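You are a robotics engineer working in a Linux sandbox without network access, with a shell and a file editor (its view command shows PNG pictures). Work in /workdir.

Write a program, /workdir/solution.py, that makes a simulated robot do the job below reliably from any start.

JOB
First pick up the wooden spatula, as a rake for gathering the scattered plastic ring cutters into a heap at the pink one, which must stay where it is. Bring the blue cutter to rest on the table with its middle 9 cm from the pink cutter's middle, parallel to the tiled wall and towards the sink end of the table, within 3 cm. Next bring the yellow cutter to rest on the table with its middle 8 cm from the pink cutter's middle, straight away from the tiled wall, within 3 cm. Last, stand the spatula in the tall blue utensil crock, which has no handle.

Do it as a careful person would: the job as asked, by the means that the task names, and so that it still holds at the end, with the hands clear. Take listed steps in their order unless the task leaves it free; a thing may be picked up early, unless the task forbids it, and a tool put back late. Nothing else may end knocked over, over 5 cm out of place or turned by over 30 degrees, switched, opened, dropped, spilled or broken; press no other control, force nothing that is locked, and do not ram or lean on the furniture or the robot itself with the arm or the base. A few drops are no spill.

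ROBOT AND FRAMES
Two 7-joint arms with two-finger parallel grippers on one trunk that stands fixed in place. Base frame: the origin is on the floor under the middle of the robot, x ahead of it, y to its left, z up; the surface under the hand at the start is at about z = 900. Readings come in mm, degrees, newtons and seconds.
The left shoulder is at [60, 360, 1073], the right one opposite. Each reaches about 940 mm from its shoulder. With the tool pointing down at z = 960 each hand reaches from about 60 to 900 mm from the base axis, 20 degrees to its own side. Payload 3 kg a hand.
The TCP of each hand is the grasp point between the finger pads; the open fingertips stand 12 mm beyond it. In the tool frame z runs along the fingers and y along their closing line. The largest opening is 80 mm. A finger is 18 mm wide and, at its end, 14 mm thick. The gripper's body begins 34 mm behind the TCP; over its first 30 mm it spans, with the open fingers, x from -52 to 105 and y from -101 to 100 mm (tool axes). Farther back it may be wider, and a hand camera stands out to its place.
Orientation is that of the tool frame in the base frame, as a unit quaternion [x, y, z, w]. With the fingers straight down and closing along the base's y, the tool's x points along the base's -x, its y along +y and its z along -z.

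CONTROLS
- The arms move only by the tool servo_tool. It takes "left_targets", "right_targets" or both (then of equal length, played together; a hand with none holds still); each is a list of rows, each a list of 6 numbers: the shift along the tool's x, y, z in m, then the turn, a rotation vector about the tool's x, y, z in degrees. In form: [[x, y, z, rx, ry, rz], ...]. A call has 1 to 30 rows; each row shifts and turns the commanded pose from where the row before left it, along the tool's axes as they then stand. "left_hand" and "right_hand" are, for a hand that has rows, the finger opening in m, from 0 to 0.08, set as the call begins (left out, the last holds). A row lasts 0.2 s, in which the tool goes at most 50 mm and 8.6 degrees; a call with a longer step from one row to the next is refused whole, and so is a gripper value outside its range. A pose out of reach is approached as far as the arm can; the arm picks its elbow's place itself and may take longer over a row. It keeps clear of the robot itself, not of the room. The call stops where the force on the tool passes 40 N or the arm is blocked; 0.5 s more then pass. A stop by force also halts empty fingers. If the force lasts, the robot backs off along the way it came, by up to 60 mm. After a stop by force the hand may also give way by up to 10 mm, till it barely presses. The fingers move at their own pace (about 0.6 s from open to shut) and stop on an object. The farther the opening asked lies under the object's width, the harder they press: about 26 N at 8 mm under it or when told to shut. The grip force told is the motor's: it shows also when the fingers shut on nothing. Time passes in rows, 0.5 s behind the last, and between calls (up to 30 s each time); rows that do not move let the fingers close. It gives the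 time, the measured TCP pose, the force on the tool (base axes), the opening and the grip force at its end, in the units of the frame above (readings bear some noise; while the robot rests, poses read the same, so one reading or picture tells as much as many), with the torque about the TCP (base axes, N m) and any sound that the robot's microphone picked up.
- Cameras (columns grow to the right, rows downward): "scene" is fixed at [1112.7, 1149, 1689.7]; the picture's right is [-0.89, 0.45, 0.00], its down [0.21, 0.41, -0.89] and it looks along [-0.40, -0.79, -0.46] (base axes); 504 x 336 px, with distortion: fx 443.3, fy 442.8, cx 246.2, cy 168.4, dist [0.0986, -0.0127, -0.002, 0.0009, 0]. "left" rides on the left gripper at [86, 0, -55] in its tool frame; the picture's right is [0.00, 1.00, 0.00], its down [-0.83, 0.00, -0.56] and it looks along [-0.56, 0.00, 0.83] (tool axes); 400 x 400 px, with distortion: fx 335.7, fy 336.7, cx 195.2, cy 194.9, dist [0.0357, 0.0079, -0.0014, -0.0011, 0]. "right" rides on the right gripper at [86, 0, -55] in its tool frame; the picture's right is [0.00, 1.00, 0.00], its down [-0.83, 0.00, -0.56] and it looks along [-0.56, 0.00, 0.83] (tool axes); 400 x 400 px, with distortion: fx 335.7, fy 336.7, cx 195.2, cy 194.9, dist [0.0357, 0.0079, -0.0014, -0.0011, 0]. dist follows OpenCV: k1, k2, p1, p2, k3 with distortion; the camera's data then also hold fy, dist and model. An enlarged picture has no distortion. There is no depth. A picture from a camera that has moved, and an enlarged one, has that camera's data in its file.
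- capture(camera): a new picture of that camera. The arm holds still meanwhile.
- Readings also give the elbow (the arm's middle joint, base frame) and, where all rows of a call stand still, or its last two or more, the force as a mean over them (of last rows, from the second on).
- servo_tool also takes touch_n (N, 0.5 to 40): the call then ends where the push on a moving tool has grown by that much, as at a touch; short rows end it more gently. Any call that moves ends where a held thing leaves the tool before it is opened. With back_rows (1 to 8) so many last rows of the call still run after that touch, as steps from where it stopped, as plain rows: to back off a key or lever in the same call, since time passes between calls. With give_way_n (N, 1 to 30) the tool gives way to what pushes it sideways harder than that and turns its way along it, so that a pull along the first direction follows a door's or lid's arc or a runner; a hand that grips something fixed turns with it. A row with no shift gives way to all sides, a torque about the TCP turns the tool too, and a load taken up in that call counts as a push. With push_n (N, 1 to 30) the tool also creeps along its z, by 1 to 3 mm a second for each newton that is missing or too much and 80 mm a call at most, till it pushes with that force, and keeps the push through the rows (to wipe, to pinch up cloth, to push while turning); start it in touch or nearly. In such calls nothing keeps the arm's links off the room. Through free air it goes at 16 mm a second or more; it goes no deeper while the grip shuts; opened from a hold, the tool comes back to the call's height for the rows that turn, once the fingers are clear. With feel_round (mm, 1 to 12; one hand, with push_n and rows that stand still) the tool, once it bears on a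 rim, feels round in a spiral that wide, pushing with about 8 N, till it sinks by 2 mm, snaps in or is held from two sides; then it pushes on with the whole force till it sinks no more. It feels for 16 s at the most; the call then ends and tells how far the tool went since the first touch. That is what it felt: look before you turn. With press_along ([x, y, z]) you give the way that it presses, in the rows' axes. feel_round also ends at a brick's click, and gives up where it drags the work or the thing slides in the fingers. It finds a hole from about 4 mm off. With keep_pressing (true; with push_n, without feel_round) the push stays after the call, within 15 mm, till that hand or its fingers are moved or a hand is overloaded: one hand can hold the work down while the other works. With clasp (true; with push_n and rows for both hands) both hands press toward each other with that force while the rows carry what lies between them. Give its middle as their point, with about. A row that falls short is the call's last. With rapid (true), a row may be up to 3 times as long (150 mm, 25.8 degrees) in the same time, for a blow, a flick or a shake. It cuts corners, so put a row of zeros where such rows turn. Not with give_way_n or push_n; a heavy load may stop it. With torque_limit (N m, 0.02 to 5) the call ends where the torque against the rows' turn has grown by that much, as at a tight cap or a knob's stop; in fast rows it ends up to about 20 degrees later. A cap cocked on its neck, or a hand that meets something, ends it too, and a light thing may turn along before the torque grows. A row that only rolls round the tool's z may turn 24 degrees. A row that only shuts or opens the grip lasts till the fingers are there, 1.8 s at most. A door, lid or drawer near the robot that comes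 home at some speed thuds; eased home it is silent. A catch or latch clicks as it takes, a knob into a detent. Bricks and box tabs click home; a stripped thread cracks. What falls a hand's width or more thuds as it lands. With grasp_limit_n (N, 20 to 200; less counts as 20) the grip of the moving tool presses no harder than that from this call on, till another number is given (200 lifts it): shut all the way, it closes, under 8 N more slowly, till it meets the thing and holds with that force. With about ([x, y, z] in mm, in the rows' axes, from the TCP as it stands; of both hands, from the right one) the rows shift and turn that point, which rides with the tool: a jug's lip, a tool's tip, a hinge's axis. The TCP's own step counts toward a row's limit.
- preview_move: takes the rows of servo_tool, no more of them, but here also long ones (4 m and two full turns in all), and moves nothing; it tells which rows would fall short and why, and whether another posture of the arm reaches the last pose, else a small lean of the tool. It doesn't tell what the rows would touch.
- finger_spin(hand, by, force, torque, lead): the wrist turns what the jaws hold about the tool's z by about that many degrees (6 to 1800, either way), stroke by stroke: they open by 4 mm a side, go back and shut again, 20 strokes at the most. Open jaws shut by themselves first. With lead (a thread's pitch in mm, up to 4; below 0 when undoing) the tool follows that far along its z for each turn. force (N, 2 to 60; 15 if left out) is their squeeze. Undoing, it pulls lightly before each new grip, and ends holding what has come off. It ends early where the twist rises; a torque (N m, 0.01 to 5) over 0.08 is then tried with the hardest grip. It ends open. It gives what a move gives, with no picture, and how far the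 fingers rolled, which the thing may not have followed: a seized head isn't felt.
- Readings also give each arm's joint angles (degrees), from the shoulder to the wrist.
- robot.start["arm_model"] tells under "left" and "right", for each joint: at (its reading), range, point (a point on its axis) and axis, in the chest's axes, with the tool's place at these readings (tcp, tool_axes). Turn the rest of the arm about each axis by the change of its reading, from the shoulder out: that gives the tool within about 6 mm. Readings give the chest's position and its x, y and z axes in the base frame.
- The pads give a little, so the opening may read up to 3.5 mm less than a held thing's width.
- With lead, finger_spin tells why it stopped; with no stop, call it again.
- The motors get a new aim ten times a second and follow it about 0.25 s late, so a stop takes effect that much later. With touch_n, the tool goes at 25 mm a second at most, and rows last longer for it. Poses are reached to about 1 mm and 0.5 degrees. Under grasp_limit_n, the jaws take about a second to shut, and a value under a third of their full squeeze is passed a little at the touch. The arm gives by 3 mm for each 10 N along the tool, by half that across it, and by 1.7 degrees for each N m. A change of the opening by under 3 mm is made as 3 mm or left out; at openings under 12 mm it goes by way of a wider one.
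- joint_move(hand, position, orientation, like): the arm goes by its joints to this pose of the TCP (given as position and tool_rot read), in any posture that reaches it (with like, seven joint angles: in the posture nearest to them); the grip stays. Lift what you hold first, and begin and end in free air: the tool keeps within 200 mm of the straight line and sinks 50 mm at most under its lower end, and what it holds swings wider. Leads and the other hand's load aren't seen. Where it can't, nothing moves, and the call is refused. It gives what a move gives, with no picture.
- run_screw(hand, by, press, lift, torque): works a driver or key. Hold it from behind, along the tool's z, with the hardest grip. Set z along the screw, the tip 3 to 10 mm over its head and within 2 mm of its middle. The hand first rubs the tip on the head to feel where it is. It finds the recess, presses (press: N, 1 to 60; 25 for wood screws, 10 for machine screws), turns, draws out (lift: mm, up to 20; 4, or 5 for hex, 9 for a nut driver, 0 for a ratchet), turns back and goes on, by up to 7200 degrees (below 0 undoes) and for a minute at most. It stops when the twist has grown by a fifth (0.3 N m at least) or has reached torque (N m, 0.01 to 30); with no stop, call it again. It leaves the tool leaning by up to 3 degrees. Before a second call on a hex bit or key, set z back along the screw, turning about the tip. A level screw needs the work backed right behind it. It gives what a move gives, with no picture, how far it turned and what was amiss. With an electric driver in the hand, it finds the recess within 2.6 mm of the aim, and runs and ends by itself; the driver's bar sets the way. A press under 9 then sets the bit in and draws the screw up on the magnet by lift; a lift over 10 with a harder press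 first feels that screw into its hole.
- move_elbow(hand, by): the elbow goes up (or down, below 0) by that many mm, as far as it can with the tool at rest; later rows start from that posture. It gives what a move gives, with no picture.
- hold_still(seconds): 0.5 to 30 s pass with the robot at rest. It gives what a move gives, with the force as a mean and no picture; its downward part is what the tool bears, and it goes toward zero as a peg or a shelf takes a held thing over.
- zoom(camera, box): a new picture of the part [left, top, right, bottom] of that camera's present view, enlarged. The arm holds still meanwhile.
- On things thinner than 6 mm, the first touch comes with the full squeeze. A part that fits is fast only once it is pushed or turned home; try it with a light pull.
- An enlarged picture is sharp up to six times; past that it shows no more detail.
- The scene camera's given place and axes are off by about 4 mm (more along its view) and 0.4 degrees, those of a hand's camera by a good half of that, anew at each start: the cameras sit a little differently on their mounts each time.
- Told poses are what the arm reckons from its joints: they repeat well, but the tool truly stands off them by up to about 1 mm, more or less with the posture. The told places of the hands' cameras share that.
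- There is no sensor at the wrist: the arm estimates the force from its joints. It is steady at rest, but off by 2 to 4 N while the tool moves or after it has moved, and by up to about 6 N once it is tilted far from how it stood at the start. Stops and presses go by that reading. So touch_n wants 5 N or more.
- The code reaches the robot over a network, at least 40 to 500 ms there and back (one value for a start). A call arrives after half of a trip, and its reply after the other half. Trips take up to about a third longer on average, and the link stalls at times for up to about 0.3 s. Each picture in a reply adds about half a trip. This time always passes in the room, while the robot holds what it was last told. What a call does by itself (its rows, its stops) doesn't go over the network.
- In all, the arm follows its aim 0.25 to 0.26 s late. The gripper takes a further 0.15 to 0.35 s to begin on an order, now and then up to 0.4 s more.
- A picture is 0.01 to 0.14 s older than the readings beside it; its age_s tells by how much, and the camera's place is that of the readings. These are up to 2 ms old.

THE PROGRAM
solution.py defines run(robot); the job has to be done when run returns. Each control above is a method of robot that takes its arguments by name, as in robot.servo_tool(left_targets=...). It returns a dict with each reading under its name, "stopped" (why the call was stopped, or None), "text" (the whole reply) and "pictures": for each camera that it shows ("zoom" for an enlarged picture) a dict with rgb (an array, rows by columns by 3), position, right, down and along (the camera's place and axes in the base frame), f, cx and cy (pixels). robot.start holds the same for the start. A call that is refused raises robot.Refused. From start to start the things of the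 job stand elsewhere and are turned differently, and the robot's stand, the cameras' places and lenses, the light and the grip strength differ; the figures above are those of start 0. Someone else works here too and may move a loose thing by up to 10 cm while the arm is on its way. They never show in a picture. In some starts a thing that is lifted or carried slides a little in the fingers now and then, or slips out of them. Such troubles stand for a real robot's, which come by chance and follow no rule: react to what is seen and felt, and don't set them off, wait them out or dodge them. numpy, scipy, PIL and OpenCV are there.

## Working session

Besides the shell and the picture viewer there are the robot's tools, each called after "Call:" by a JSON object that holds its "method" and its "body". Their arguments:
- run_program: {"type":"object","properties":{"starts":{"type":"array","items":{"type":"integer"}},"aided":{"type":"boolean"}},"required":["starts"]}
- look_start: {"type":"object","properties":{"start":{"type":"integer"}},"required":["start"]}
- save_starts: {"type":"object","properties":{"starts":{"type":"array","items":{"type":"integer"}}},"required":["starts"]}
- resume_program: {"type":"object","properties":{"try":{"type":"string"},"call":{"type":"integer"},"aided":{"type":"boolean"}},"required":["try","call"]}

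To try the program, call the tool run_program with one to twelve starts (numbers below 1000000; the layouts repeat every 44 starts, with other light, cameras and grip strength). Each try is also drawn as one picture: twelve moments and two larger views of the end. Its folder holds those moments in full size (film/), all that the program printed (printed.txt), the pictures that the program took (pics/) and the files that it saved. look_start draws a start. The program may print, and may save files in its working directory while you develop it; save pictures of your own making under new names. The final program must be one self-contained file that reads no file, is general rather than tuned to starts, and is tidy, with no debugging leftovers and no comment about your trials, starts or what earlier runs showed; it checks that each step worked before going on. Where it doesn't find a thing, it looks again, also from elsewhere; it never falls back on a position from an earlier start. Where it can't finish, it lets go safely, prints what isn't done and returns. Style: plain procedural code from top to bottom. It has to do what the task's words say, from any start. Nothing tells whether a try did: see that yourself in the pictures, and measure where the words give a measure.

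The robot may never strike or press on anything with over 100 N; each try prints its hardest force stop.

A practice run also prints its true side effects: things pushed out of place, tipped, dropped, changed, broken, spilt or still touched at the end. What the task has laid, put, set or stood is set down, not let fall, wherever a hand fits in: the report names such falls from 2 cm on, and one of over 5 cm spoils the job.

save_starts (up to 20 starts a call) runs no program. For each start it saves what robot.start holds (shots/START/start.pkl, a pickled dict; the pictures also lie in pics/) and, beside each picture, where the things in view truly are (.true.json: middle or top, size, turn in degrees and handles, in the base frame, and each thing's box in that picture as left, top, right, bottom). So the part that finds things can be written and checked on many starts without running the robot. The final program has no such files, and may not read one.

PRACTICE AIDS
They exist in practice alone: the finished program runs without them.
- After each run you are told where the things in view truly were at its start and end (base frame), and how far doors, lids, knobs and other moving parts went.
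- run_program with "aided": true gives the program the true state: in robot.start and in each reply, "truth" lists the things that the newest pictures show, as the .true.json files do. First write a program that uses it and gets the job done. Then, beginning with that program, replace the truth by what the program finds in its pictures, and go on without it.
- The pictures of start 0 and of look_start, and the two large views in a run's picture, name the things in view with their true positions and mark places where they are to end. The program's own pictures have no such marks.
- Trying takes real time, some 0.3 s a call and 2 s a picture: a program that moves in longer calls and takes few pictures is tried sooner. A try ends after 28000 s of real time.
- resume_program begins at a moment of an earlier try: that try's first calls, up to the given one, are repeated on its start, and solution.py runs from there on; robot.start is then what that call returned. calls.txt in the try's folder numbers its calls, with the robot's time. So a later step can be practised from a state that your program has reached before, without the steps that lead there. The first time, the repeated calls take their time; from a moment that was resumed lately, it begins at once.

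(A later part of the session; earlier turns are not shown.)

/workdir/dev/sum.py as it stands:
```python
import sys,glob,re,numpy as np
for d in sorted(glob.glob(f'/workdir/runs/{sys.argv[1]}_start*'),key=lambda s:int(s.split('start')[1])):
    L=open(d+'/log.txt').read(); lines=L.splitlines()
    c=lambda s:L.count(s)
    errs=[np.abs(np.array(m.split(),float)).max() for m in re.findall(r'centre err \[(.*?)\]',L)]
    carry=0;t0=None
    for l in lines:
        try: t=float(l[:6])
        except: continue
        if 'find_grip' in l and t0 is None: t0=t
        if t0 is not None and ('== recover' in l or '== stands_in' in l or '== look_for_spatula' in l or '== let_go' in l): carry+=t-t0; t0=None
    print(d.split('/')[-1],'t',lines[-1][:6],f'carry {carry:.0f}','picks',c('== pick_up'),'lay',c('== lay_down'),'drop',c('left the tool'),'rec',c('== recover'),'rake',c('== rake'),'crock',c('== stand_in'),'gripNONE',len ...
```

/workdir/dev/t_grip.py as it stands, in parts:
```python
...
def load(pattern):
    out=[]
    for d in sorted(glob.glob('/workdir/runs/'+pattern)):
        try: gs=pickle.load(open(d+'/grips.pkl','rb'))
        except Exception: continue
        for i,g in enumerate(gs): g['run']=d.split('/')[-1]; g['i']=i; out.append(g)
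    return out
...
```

Call:
{"method": "run_program", "body": {"starts": [20,21,22,23,24,25,26,27,28,29,30,31], "aided": false}}

```text
start 20: the program ran to its end; ended at 220 s after 110 calls; force stops 0; side effects: none; picture: runs/027_start20/film.png
truly, at the start (base frame, mm): wooden spatula middle [511.0, -7.0, 906.0], turned -82.0 degrees; round dough cutter middle [544.0, -239.0, 917.0], turned -67.0 degrees; table right end top [940.0, -260.0, 900.0], turned -90.0 degrees; small dough cutter middle [618.0, -391.0, 917.0], turned -78.0 degrees; utensil crock middle [490.0, 453.0, 980.0], turned 58.0 degrees; dough scrap middle [702.0, 305.0, 904.0]; dough round middle [734.0, 286.0, 905.0]; dough round middle [724.0, 346.0, 906.0]
truly, at the end (base frame, mm): wooden spatula middle [504.0, 413.0, 1044.0], turned 104.0 degrees; round dough cutter middle [633.0, -140.0, 917.0], turned -79.0 degrees; table right end top [940.0, -260.0, 900.0], turned -90.0 degrees; small dough cutter middle [548.0, -50.0, 917.0], turned -78.0 degrees; utensil crock middle [490.0, 453.0, 980.0], turned 58.0 degrees
truly, parts that move: right table cupboard door turns from 0 (shut) to 108 (open) degrees: 0 at the start, 0 to 0 on the way, 0 at the end; kettle lid turns from 0 (shut) to 82 (open) degrees: -0 at the start, -0 to -0 on the way, -0 at the end
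Done: the pink cutter is 1 mm from its place.
Done: the blue cutter is 4 mm from its place.
Done: the yellow cutter is 6 mm from its place.
Done: the spatula stands in the crock.
clock 220.0

start 21: the program ran to its end; ended at 215 s after 111 calls; force stops 0; side effects: none; picture: runs/027_start21/film.png
truly, at the start (base frame, mm): wooden spatula middle [728.0, 337.0, 906.0], turned 48.0 degrees; round dough cutter middle [530.0, 180.0, 917.0], turned 147.0 degrees; table right end top [834.0, -283.0, 900.0], turned -135.0 degrees; small dough cutter middle [525.0, -133.0, 917.0], turned -45.0 degrees; utensil crock middle [938.0, 542.0, 980.0], turned -86.0 degrees; large dough cutter middle [725.0, 23.0, 917.0], turned -135.0 degrees
truly, at the end (base frame, mm): wooden spatula middle [916.0, 507.0, 1045.0], turned 59.0 degrees; round dough cutter middle [659.0, -35.0, 917.0], turned 152.0 degrees; table right end top [834.0, -283.0, 900.0], turned -135.0 degrees; small dough cutter middle [665.0, 80.0, 917.0], turned -37.0 degrees; utensil crock middle [938.0, 542.0, 980.0], turned -86.0 degrees
truly, parts that move: kettle lid turns from 0 (shut) to 82 (open) degrees: -0 at the start, -0 to -0 on the way, -0 at the end; right table cupboard door turns from 0 (shut) to 108 (open) degrees: 0 at the start, 0 to 0 on the way, 0 at the end; kettle switch turns from 0 (shut) to 14 (open) degrees: 0 at the start, 0 to 0 on the way, 0 at the end
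Done: the pink cutter is 4 mm from its place.
Done: the blue cutter is 7 mm from its place.
Done: the yellow cutter is 4 mm from its place.
Done: the spatula stands in the crock.
clock 214.9

start 22: the program ran to its end; ended at 243 s after 140 calls; force stops 0; side effects: none; picture: runs/027_start22/film.png
truly, at the start (base frame, mm): wooden spatula middle [706.0, 179.0, 906.0], turned 77.0 degrees; round dough cutter middle [554.0, 15.0, 917.0], turned 52.0 degrees; table right end top [834.0, -354.0, 900.0], turned -135.0 degrees; small dough cutter middle [657.0, -278.0, 917.0], turned -155.0 degrees; utensil crock middle [900.0, 409.0, 980.0], turned -122.0 degrees
truly, at the end (base frame, mm): wooden spatula middle [881.0, 380.0, 1036.0], turned 61.0 degrees; round dough cutter middle [742.0, -45.0, 917.0], turned 55.0 degrees; table right end top [834.0, -354.0, 900.0], turned -135.0 degrees; small dough cutter middle [747.0, 64.0, 917.0], turned -136.0 degrees; utensil crock middle [900.0, 409.0, 980.0], turned -122.0 degrees
truly, parts that move: kettle lid turns from 0 (shut) to 82 (open) degrees: -0 at the start, -0 to -0 on the way, -0 at the end; kettle switch turns from 0 (shut) to 14 (open) degrees: 0 at the start, 0 to 0 on the way, 0 at the end; pan cupboard door turns from 0 (shut) to 108 (open) degrees: 0 at the start, 0 to 0 on the way, 0 at the end
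Done: the pink cutter is 1 mm from its place.
Done: the blue cutter is 4 mm from its place.
Done: the yellow cutter is 12 mm from its place.
Done: the spatula stands in the crock.
clock 242.8

start 23: the program ran to its end; ended at 232 s after 125 calls; force stops 0; side effects: none; picture: runs/027_start23/film.png
truly, at the start (base frame, mm): wooden spatula middle [482.0, -18.0, 906.0], turned 87.0 degrees; round dough cutter middle [345.0, -215.0, 917.0], turned 108.0 degrees; table right end top [890.0, -110.0, 900.0], turned -90.0 degrees; small dough cutter middle [596.0, -315.0, 917.0], turned -97.0 degrees; utensil crock middle [474.0, 416.0, 980.0], turned 53.0 degrees
truly, at the end (base frame, mm): wooden spatula middle [492.0, 388.0, 1036.0], turned 121.0 degrees; round dough cutter middle [636.0, -155.0, 917.0], turned 117.0 degrees; table right end top [890.0, -110.0, 900.0], turned -90.0 degrees; small dough cutter middle [557.0, -66.0, 917.0], turned -100.0 degrees; table front strip top [445.0, 550.0, 900.0], turned -90.0 degrees; utensil crock middle [474.0, 416.0, 980.0], turned 53.0 degrees
truly, parts that move: kettle switch turns from 0 (shut) to 14 (open) degrees: 0 at the start, 0 to 0 on the way, 0 at the end; wall cupboard light button slides from 0 (shut) to 2 (open) mm: -0 at the start, -0 to -0 on the way, -0 at the end; pan cupboard door turns from 0 (shut) to 108 (open) degrees: 0 at the start, 0 to 0 on the way, 0 at the end
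Done: the pink cutter is 1 mm from its place.
Done: the blue cutter is 0 mm from its place.
Done: the yellow cutter is 3 mm from its place.
Done: the spatula stands in the crock.
clock 231.7

start 24: the program ran to its end; ended at 190 s after 111 calls; force stops 0; side effects: none; picture: runs/027_start24/film.png
truly, at the start (base frame, mm): wooden spatula middle [554.0, 11.0, 906.0], turned 177.0 degrees; round dough cutter middle [582.0, -219.0, 917.0], turned -156.0 degrees; table right end top [990.0, -210.0, 900.0], turned -90.0 degrees; small dough cutter middle [676.0, -315.0, 917.0], turned -173.0 degrees; utensil crock middle [589.0, 443.0, 980.0], turned -157.0 degrees
truly, at the end (base frame, mm): wooden spatula middle [589.0, 404.0, 1042.0], turned 92.0 degrees; round dough cutter middle [688.0, -182.0, 917.0], turned -155.0 degrees; table right end top [990.0, -210.0, 900.0], turned -90.0 degrees; small dough cutter middle [608.0, -94.0, 917.0], turned -168.0 degrees; table front strip top [545.0, 450.0, 900.0], turned -90.0 degrees; utensil crock middle [589.0, 443.0, 980.0], turned -157.0 degrees
truly, parts that move: kettle switch turns from 0 (shut) to 14 (open) degrees: 0 at the start, 0 to 0 on the way, 0 at the end; kettle lid turns from 0 (shut) to 82 (open) degrees: -0 at the start, -0 to -0 on the way, -0 at the end
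Done: the pink cutter is 1 mm from its place.
Done: the blue cutter is 6 mm from its place.
Done: the yellow cutter is 6 mm from its place.
Done: the spatula stands in the crock.
clock 189.7

start 25: the program ran to its end; ended at 233 s after 130 calls; force stops 0; side effects: none; picture: runs/027_start25/film.png
truly, at the start (base frame, mm): wooden spatula middle [385.0, 45.0, 906.0], turned -2.0 degrees; round dough cutter middle [339.0, -295.0, 917.0], turned -169.0 degrees; table right end top [840.0, -260.0, 900.0], turned -90.0 degrees; small dough cutter middle [569.0, -412.0, 917.0], turned -77.0 degrees; table front strip top [395.0, 400.0, 900.0], turned -90.0 degrees; utensil crock middle [453.0, 398.0, 980.0], turned 110.0 degrees; large dough cutter middle [565.0, -71.0, 917.0], turned -90.0 degrees
truly, at the end (base frame, mm): wooden spatula middle [465.0, 359.0, 1043.0], turned 105.0 degrees; round dough cutter middle [565.0, -162.0, 917.0], turned -169.0 degrees; table right end top [840.0, -260.0, 900.0], turned -90.0 degrees; small dough cutter middle [484.0, -75.0, 917.0], turned -79.0 degrees; table front strip top [395.0, 400.0, 900.0], turned -90.0 degrees; utensil crock middle [453.0, 398.0, 980.0], turned 110.0 degrees
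truly, parts that move: right table cupboard door turns from 0 (shut) to 108 (open) degrees: 0 at the start, 0 to 0 on the way, 0 at the end; kettle switch turns from 0 (shut) to 14 (open) degrees: 0 at the start, 0 to 0 on the way, 0 at the end
The spatula has not come up with the fingers.
The spatula has not come up with the fingers.
Done: the pink cutter is 2 mm from its place.
Done: the blue cutter is 2 mm from its place.
Done: the yellow cutter is 5 mm from its place.
Done: the spatula stands in the crock.
clock 233.1

start 26: the program ran to its end; ended at 354 s after 172 calls; force stops 0; side effects: none; picture: runs/027_start26/film.png
truly, at the start (base frame, mm): wooden spatula middle [579.0, 231.0, 906.0], turned -128.0 degrees; round dough cutter middle [554.0, -105.0, 917.0], turned -19.0 degrees; table right end top [834.0, -283.0, 900.0], turned -135.0 degrees; small dough cutter middle [482.0, -234.0, 917.0], turned 145.0 degrees; table front strip top [986.0, 499.0, 900.0], turned -135.0 degrees; utensil crock middle [774.0, 184.0, 980.0], turned 153.0 degrees
truly, at the end (base frame, mm): wooden spatula middle [751.0, 151.0, 1042.0], turned 60.0 degrees; round dough cutter middle [680.0, -51.0, 917.0], turned -21.0 degrees; table right end top [834.0, -283.0, 900.0], turned -135.0 degrees; small dough cutter middle [681.0, 68.0, 917.0], turned 139.0 degrees; utensil crock middle [774.0, 184.0, 980.0], turned 153.0 degrees
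truly, parts that move: kettle switch turns from 0 (shut) to 14 (open) degrees: 0 at the start, 0 to 0 on the way, 0 at the end; right table cupboard door turns from 0 (shut) to 108 (open) degrees: 0 at the start, 0 to 0 on the way, 0 at the end; kettle lid turns from 0 (shut) to 82 (open) degrees: -0 at the start, -0 to -0 on the way, -0 at the end; pan cupboard door turns from 0 (shut) to 108 (open) degrees: 0 at the start, 0 to 0 on the way, 0 at the end
The spatula has slipped out of the fingers.
The spatula has slipped out of the fingers.
The spatula has not come up with the fingers.
Done: the pink cutter is 4 mm from its place.
Done: the blue cutter is 4 mm from its place.
Done: the yellow cutter is 8 mm from its place.
Done: the spatula stands in the crock.
clock 353.6

start 27: the program ran to its end; ended at 234 s after 138 calls; force stops 0; side effects: none; picture: runs/027_start27/film.png
truly, at the start (base frame, mm): wooden spatula middle [721.0, 198.0, 906.0], turned -43.0 degrees; round dough cutter middle [597.0, -81.0, 917.0], turned 70.0 degrees; table right end top [870.0, -318.0, 900.0], turned -135.0 degrees; small dough cutter middle [532.0, -266.0, 917.0], turned 63.0 degrees; table front strip top [1022.0, 463.0, 900.0], turned -135.0 degrees; utensil crock middle [905.0, 243.0, 980.0], turned -119.0 degrees
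truly, at the end (base frame, mm): wooden spatula middle [872.0, 215.0, 1046.0], turned 39.0 degrees; round dough cutter middle [637.0, -163.0, 917.0], turned 66.0 degrees; table right end top [870.0, -318.0, 900.0], turned -135.0 degrees; small dough cutter middle [647.0, -42.0, 917.0], turned 72.0 degrees; table front strip top [1022.0, 463.0, 900.0], turned -135.0 degrees; utensil crock middle [905.0, 243.0, 980.0], turned -119.0 degrees
truly, parts that move: right table cupboard door turns from 0 (shut) to 108 (open) degrees: 0 at the start, 0 to 0 on the way, 0 at the end; pan cupboard door turns from 0 (shut) to 108 (open) degrees: 0 at the start, 0 to 0 on the way, 0 at the end
Done: the pink cutter is 2 mm from its place.
Done: the blue cutter is 9 mm from its place.
Done: the yellow cutter is 8 mm from its place.
Done: the spatula stands in the crock.
clock 234.4

start 28: the program ran to its end; ended at 353 s after 197 calls; force stops 0; side effects: none; picture: runs/027_start28/film.png
truly, at the start (base frame, mm): wooden spatula middle [699.0, -13.0, 906.0], turned -24.0 degrees; round dough cutter middle [331.0, -100.0, 917.0], turned 154.0 degrees; table right end top [834.0, -353.0, 900.0], turned -135.0 degrees; small dough cutter middle [474.0, -276.0, 917.0], turned 130.0 degrees; table front strip top [986.0, 428.0, 900.0], turned -135.0 degrees; utensil crock middle [848.0, 379.0, 980.0], turned 136.0 degrees
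truly, at the end (base frame, mm): wooden spatula middle [833.0, 348.0, 1037.0], turned 61.0 degrees; round dough cutter middle [547.0, -207.0, 917.0], turned 152.0 degrees; table right end top [834.0, -353.0, 900.0], turned -135.0 degrees; small dough cutter middle [568.0, -82.0, 917.0], turned 124.0 degrees; table front strip top [986.0, 428.0, 900.0], turned -135.0 degrees; utensil crock middle [848.0, 379.0, 980.0], turned 136.0 degrees
truly, parts that move: kettle switch turns from 0 (shut) to 14 (open) degrees: 0 at the start, 0 to 0 on the way, 0 at the end; pan cupboard door turns from 0 (shut) to 108 (open) degrees: 0 at the start, 0 to 0 on the way, 0 at the end; kettle lid turns from 0 (shut) to 82 (open) degrees: -0 at the start, -0 to -0 on the way, -0 at the end
The spatula has not come up with the fingers.
The spatula has not come up with the fingers.
Done: the pink cutter is 3 mm from its place.
Done: the blue cutter is 8 mm from its place.
Done: the yellow cutter is 8 mm from its place.
Done: the spatula stands in the crock.
clock 352.6

start 29: the program ran to its end; ended at 206 s after 108 calls; force stops 0; side effects: none; picture: runs/027_start29/film.png
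truly, at the start (base frame, mm): wooden spatula middle [539.0, 17.0, 906.0], turned -175.0 degrees; round dough cutter middle [660.0, -305.0, 917.0], turned 173.0 degrees; table right end top [990.0, -310.0, 900.0], turned -90.0 degrees; small dough cutter middle [756.0, -333.0, 917.0], turned -18.0 degrees; utensil crock middle [507.0, 368.0, 980.0], turned 93.0 degrees
truly, at the end (base frame, mm): wooden spatula middle [526.0, 337.0, 1038.0], turned 120.0 degrees; round dough cutter middle [709.0, -173.0, 917.0], turned 164.0 degrees; table right end top [990.0, -310.0, 900.0], turned -90.0 degrees; small dough cutter middle [621.0, -82.0, 917.0], turned -3.0 degrees; utensil crock middle [507.0, 368.0, 980.0], turned 93.0 degrees
truly, parts that move: kettle switch turns from 0 (shut) to 14 (open) degrees: 0 at the start, 0 to 0 on the way, 0 at the end; kettle lid turns from 0 (shut) to 82 (open) degrees: -0 at the start, -0 to -0 on the way, -0 at the end
Done: the pink cutter is 1 mm from its place.
Done: the blue cutter is 5 mm from its place.
Done: the yellow cutter is 7 mm from its place.
Done: the spatula stands in the crock.
clock 205.9

start 30: the program ran to its end; ended at 189 s after 113 calls; force stops 0; side effects: none; picture: runs/027_start30/film.png
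truly, at the start (base frame, mm): wooden spatula middle [514.0, 138.0, 906.0], turned 50.0 degrees; round dough cutter middle [458.0, -146.0, 917.0], turned -145.0 degrees; table right end top [834.0, -283.0, 900.0], turned -135.0 degrees; small dough cutter middle [539.0, -311.0, 917.0], turned -154.0 degrees; table front strip top [986.0, 499.0, 900.0], turned -135.0 degrees; utensil crock middle [885.0, 316.0, 980.0], turned -149.0 degrees
truly, at the end (base frame, mm): wooden spatula middle [862.0, 292.0, 1036.0], turned 47.0 degrees; round dough cutter middle [544.0, -128.0, 917.0], turned -142.0 degrees; table right end top [834.0, -283.0, 900.0], turned -135.0 degrees; small dough cutter middle [552.0, -9.0, 917.0], turned -141.0 degrees; utensil crock middle [885.0, 316.0, 980.0], turned -149.0 degrees
truly, parts that move: pan cupboard door turns from 0 (shut) to 108 (open) degrees: 0 at the start, 0 to 0 on the way, 0 at the end; kettle switch turns from 0 (shut) to 14 (open) degrees: 0 at the start, 0 to 0 on the way, 0 at the end
Done: the pink cutter is 2 mm from its place.
Done: the blue cutter is 3 mm from its place.
Done: the yellow cutter is 3 mm from its place.
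Done: the spatula stands in the crock.
clock 188.8

start 31: the program ran to its end; ended at 200 s after 115 calls; force stops 0; side effects: none; picture: runs/027_start31/film.png
truly, at the start (base frame, mm): wooden spatula middle [418.0, 77.0, 906.0], turned 69.0 degrees; round dough cutter middle [434.0, -140.0, 917.0], turned 104.0 degrees; table right end top [940.0, -160.0, 900.0], turned -90.0 degrees; small dough cutter middle [665.0, -301.0, 917.0], turned 166.0 degrees; table front strip top [495.0, 500.0, 900.0], turned -90.0 degrees; utensil crock middle [457.0, 505.0, 980.0], turned -44.0 degrees; dough round middle [734.0, 386.0, 905.0]; dough scrap middle [702.0, 405.0, 904.0]
truly, at the end (base frame, mm): wooden spatula middle [489.0, 514.0, 1036.0], turned -165.0 degrees; round dough cutter middle [631.0, -110.0, 917.0], turned 103.0 degrees; table right end top [940.0, -160.0, 900.0], turned -90.0 degrees; small dough cutter middle [546.0, -22.0, 917.0], turned 170.0 degrees; table front strip top [495.0, 500.0, 900.0], turned -90.0 degrees; utensil crock middle [457.0, 505.0, 980.0], turned -44.0 degrees
truly, parts that move: kettle switch turns from 0 (shut) to 14 (open) degrees: 0 at the start, 0 to 0 on the way, 0 at the end
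Done: the pink cutter is 0 mm from its place.
Done: the blue cutter is 5 mm from its place.
Done: the yellow cutter is 2 mm from its place.
Done: the spatula stands in the crock.
clock 199.5
```

Call:
{"method": "save_starts", "body": {"starts": [20,21,22,23,24,25,26,27,28,29,30,31]}}

```text
shots/20: start.pkl, pics/000_scene.true.json, pics/000_right.true.json, pics/000_left.true.json
shots/21: start.pkl, pics/000_scene.true.json, pics/000_right.true.json, pics/000_left.true.json
shots/22: start.pkl, pics/000_scene.true.json, pics/000_right.true.json, pics/000_left.true.json
shots/23: start.pkl, pics/000_scene.true.json, pics/000_right.true.json, pics/000_left.true.json
shots/24: start.pkl, pics/000_scene.true.json, pics/000_right.true.json, pics/000_left.true.json
shots/25: start.pkl, pics/000_scene.true.json, pics/000_right.true.json, pics/000_left.true.json
shots/26: start.pkl, pics/000_scene.true.json, pics/000_right.true.json, pics/000_left.true.json
shots/27: start.pkl, pics/000_scene.true.json, pics/000_right.true.json, pics/000_left.true.json
shots/28: start.pkl, pics/000_scene.true.json, pics/000_right.true.json, pics/000_left.true.json
shots/29: start.pkl, pics/000_scene.true.json, pics/000_right.true.json, pics/000_left.true.json
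shots/30: start.pkl, pics/000_scene.true.json, pics/000_right.true.json, pics/000_left.true.json
shots/31: start.pkl, pics/000_scene.true.json, pics/000_right.true.json, pics/000_left.true.json
```

```bash
cd /workdir && python3 dev/sum.py 027; cat > dev/ends.py <<'E'
import sys,glob
from PIL import Image, ImageDraw
ds=sorted(glob.glob(f'/workdir/runs/{sys.argv[1]}_start*'),key=lambda s:int(s.split('start')[1]))
for part in range(0,len(ds),6):
    im=Image.new('RGB',(2*1000,3*350))
    for i,d in enumerate(ds[part:part+6]):
        f=Image.open(d+'/film.png').convert('RGB'); W,H=f.size
        a=f.crop((20,600,620,1000)); b=f.crop((640,600,1280,1000))
        t=Image.new('RGB',(1140,400)); t.paste(a,(0,0)); t.paste(b.crop((50,0,590,400)),(600,0))
        t=t.resize((1000,350),Image.LANCZOS); ImageDraw.Draw(t).text((4,4),d.split('/')[-1],fill=(255,0,0))
        im.paste(t,((i%2)*1000,(i//2)*350))
    im.save(f'/workdir/dev/ends_{sys.argv[1]}_{part//6}.png')
E
python3 dev/ends.py 027; ls runs/027_start20/film
```

```text
027_start20 t  220.0 carry 135 picks 1 lay 0 drop 0 rec 0 rake 12 crock 2 gripNONE 0 planNONE 0 FAIL 0 err  
027_start21 t  214.9 carry 138 picks 1 lay 0 drop 0 rec 0 rake 11 crock 2 gripNONE 0 planNONE 0 FAIL 0 err  
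027_start22 t  242.8 carry 148 picks 2 lay 1 drop 0 rec 0 rake 12 crock 3 gripNONE 1 planNONE 1 FAIL 0 err  
027_start23 t  231.7 carry 147 picks 1 lay 0 drop 0 rec 0 rake 13 crock 3 gripNONE 1 planNONE 0 FAIL 0 err  
027_start24 t  189.7 carry 124 picks 1 lay 0 drop 0 rec 0 rake 11 crock 2 gripNONE 0 planNONE 0 FAIL 0 err  
027_start25 t  233.1 carry 118 picks 3 lay 0 drop 2 rec 0 rake 12 crock 2 gripNONE 0 planNONE 0 FAIL 0 err  
027_start26 t  353.6 carry 171 picks 5 lay 1 drop 3 rec 2 rake 15 crock 2 gripNONE 0 planNONE 0 FAIL 0 err  
027_start27 t  234.4 carry 124 picks 3 lay 2 drop 0 rec 0 rake 11 crock 3 gripNONE 0 planNONE 2 FAIL 0 err  
027_start28 t  352.6 carry 189 picks 5 lay 2 drop 2 rec 0 rake 15 crock 3 gripNONE 0 planNONE 1 FAIL 0 err  
027_start29 t  205.9 carry 128 picks 1 lay 0 drop 0 rec 0 rake 13 crock 2 gripNONE 0 planNONE 0 FAIL 0 err  
027_start30 t  188.8 carry 120 picks 1 lay 0 drop 0 rec 0 rake 11 crock 2 gripNONE 0 planNONE 0 FAIL 0 err  
027_start31 t  199.5 carry 124 picks 1 lay 0 drop 0 rec 0 rake 13 crock 2 gripNONE 0 planNONE 0 FAIL 0 err  
00_0s.png
01_17s.png
02_34s.png
03_53s.png
04_70s.png
05_87s.png
06_101s.png
07_123s.png
08_148s.png
09_174s.png
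10_195s.png
11_220s.png
```

View /workdir/dev/ends_027_0.png

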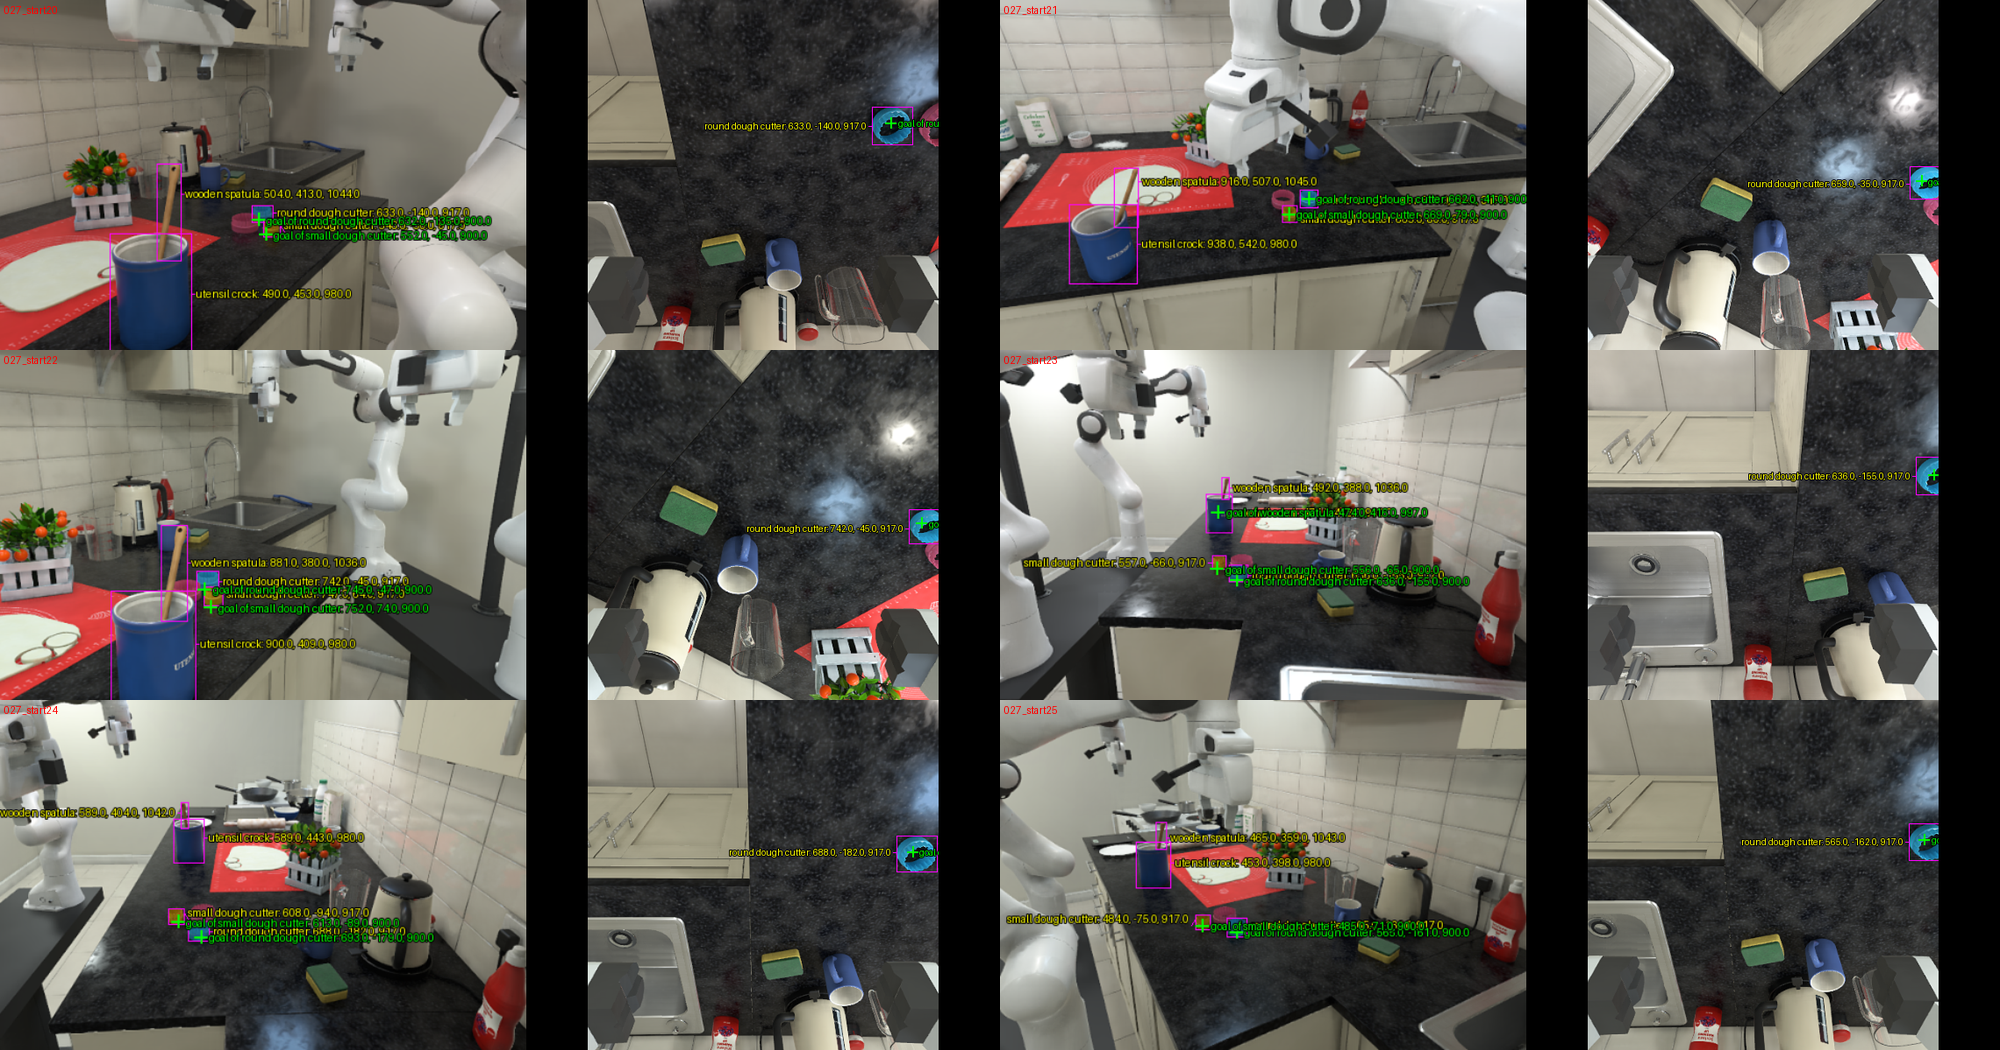

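View /workdir/dev/ends_027_1.png

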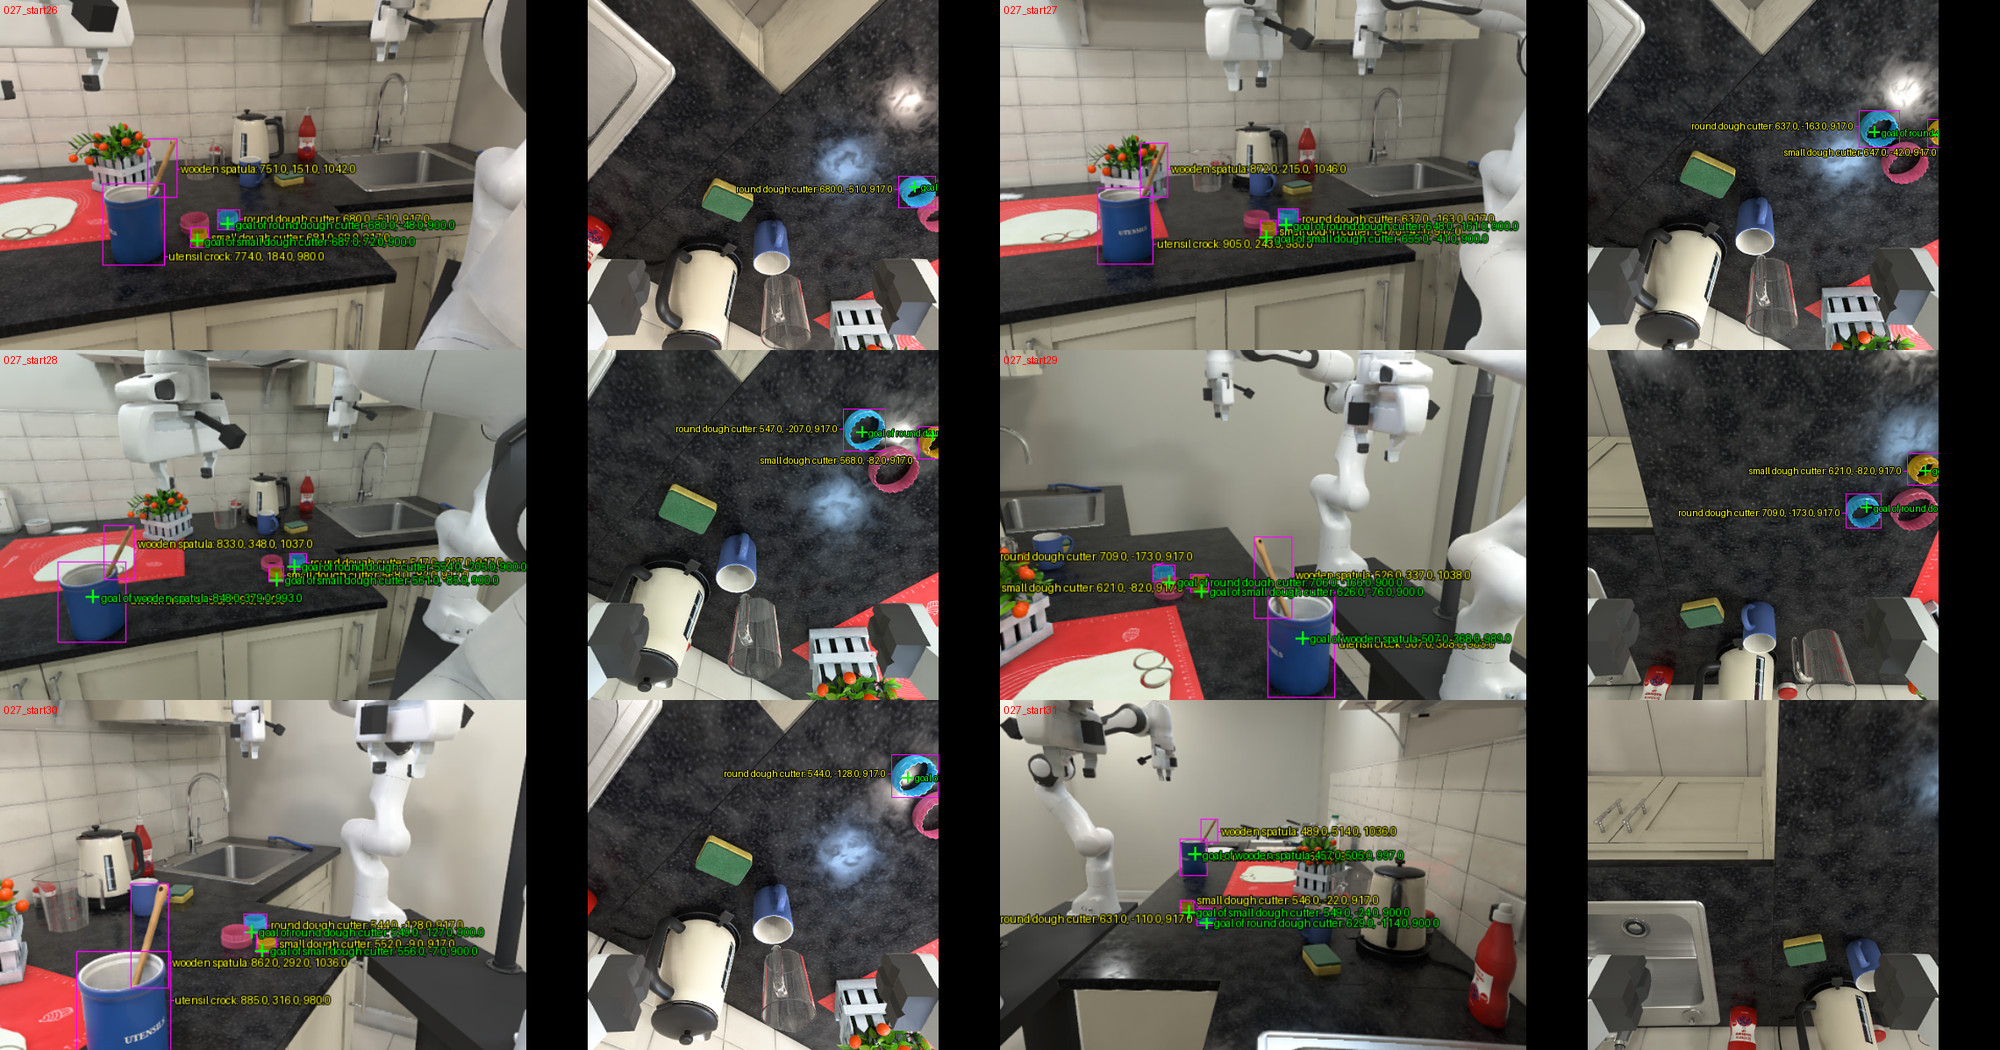

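```bash
cd /workdir && python3 - <<'E'
import json,glob,numpy as np
ends={20:((633,-140),(548,-50),-90),21:((659,-35),(665,80),-135),22:((742,-45),(747,64),-135),23:((636,-155),(557,-66),-90),24:((688,-182),(608,-94),-90),25:((565,-162),(484,-75),-90),26:((680,-51),(681,68),-135),27:((637,-163),(647,-42),-135),28:((547,-207),(568,-82),-135),29:((709,-173),(621,-82),-90),30:((544,-128),(552,-9),-135),31:((631,-110),(546,-22),-90)}
for s,(b,y,t) in ends.items():
    p=None
    for f in glob.glob(f'shots/{s}/pics/*.true.json'):
        J=json.load(open(f)); J=J if isinstance(J,list) else J.get('things',J)
        for o in J:
            if o['name']=='large dough cutter': p=np.array(o['centre'][:2])
    u=np.array([np.cos(np.radians(t)),np.sin(np.radians(t))]); v=np.array([u[1],-u[0]])
    print(s,p, None if p is None else (np.linalg.norm(b-(p+90*u)).round(1),np.linalg.norm(y-(p+80*v)).round(1)), 'b-y err',np.linalg.norm(np.subtract(b,y)-(90*u-80*v)).round(1))
E
```

```text
20 None None b-y err 5.0
21 [725.  23.] (np.float64(6.1), np.float64(3.5)) b-y err 5.3
22 None None b-y err 11.4
23 None None b-y err 1.4
24 None None b-y err 2.0
25 [565. -71.] (np.float64(1.0), np.float64(4.1)) b-y err 3.2
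26 None None b-y err 6.2
27 None None b-y err 3.0
28 None None b-y err 14.7
29 None None b-y err 8.1
30 None None b-y err 1.5
31 None None b-y err 5.4
```

```bash
cd /workdir && ls start0/pics shots/23/pics; cat shots/23/pics/000_scene.true.json | head -c 1800; echo; grep -l goal shots/*/pics/*.json | wc -l; python3 - <<'E'
import glob
from PIL import Image, ImageDraw
ds=sorted(glob.glob('/workdir/runs/026_start*'),key=lambda s:int(s.split('start')[1]))
im=Image.new('RGB',(4*480,4*320))
for i,d in enumerate(ds):
    t=Image.open(d+'/film.png').convert('RGB').crop((20,600,620,1000)).resize((480,320),Image.LANCZOS)
    ImageDraw.Draw(t).text((4,4),d.split('/')[-1],fill=(255,0,0)); im.paste(t,((i%4)*480,(i//4)*320))
im.paste(Image.open('start0/pics/000_scene.png').convert('RGB').resize((480,320)),(0,960))
im.save('dev/m.png')
E
```

```text
shots/23/pics:
000_left.json
000_left.png
000_left.true.json
000_right.json
000_right.png
000_right.true.json
000_scene.json
000_scene.png
000_scene.true.json

start0/pics:
000_left.json
000_left.png
000_right.json
000_right.png
000_scene.json
000_scene.png
{"time_s": 0.0, "things": [{"name": "wooden spatula", "centre": [482.0, -18.0, 906.0], "size": [297.0, 57.0, 11.0], "yaw": 87.0, "tilt": 0, "foot_top_z": [900.0, 911.0], "handles": [[479.0, -79.0, 906.0]], "box": [178, 188, 208, 219]}, {"name": "round dough cutter", "centre": [345.0, -215.0, 917.0], "size": [61.0, 61.0, 34.0], "yaw": 108.0, "tilt": 0, "foot_top_z": [900.0, 934.0], "box": [125, 211, 146, 229]}, {"name": "table right end", "top": [890.0, -110.0, 900.0], "size": [540.0, 640.0], "yaw": -90.0}, {"name": "small dough cutter", "centre": [596.0, -315.0, 917.0], "size": [47.0, 47.0, 34.0], "yaw": -97.0, "tilt": 0, "foot_top_z": [900.0, 934.0], "box": [199, 228, 215, 246]}, {"name":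 "utensil crock", "centre": [474.0, 416.0, 980.0], "size": [125.0, 122.0, 160.0], "yaw": 53.0, "tilt": 0, "foot_top_z": [900.0, 1060.0], "box": [197, 138, 222, 175]}]}
0
```

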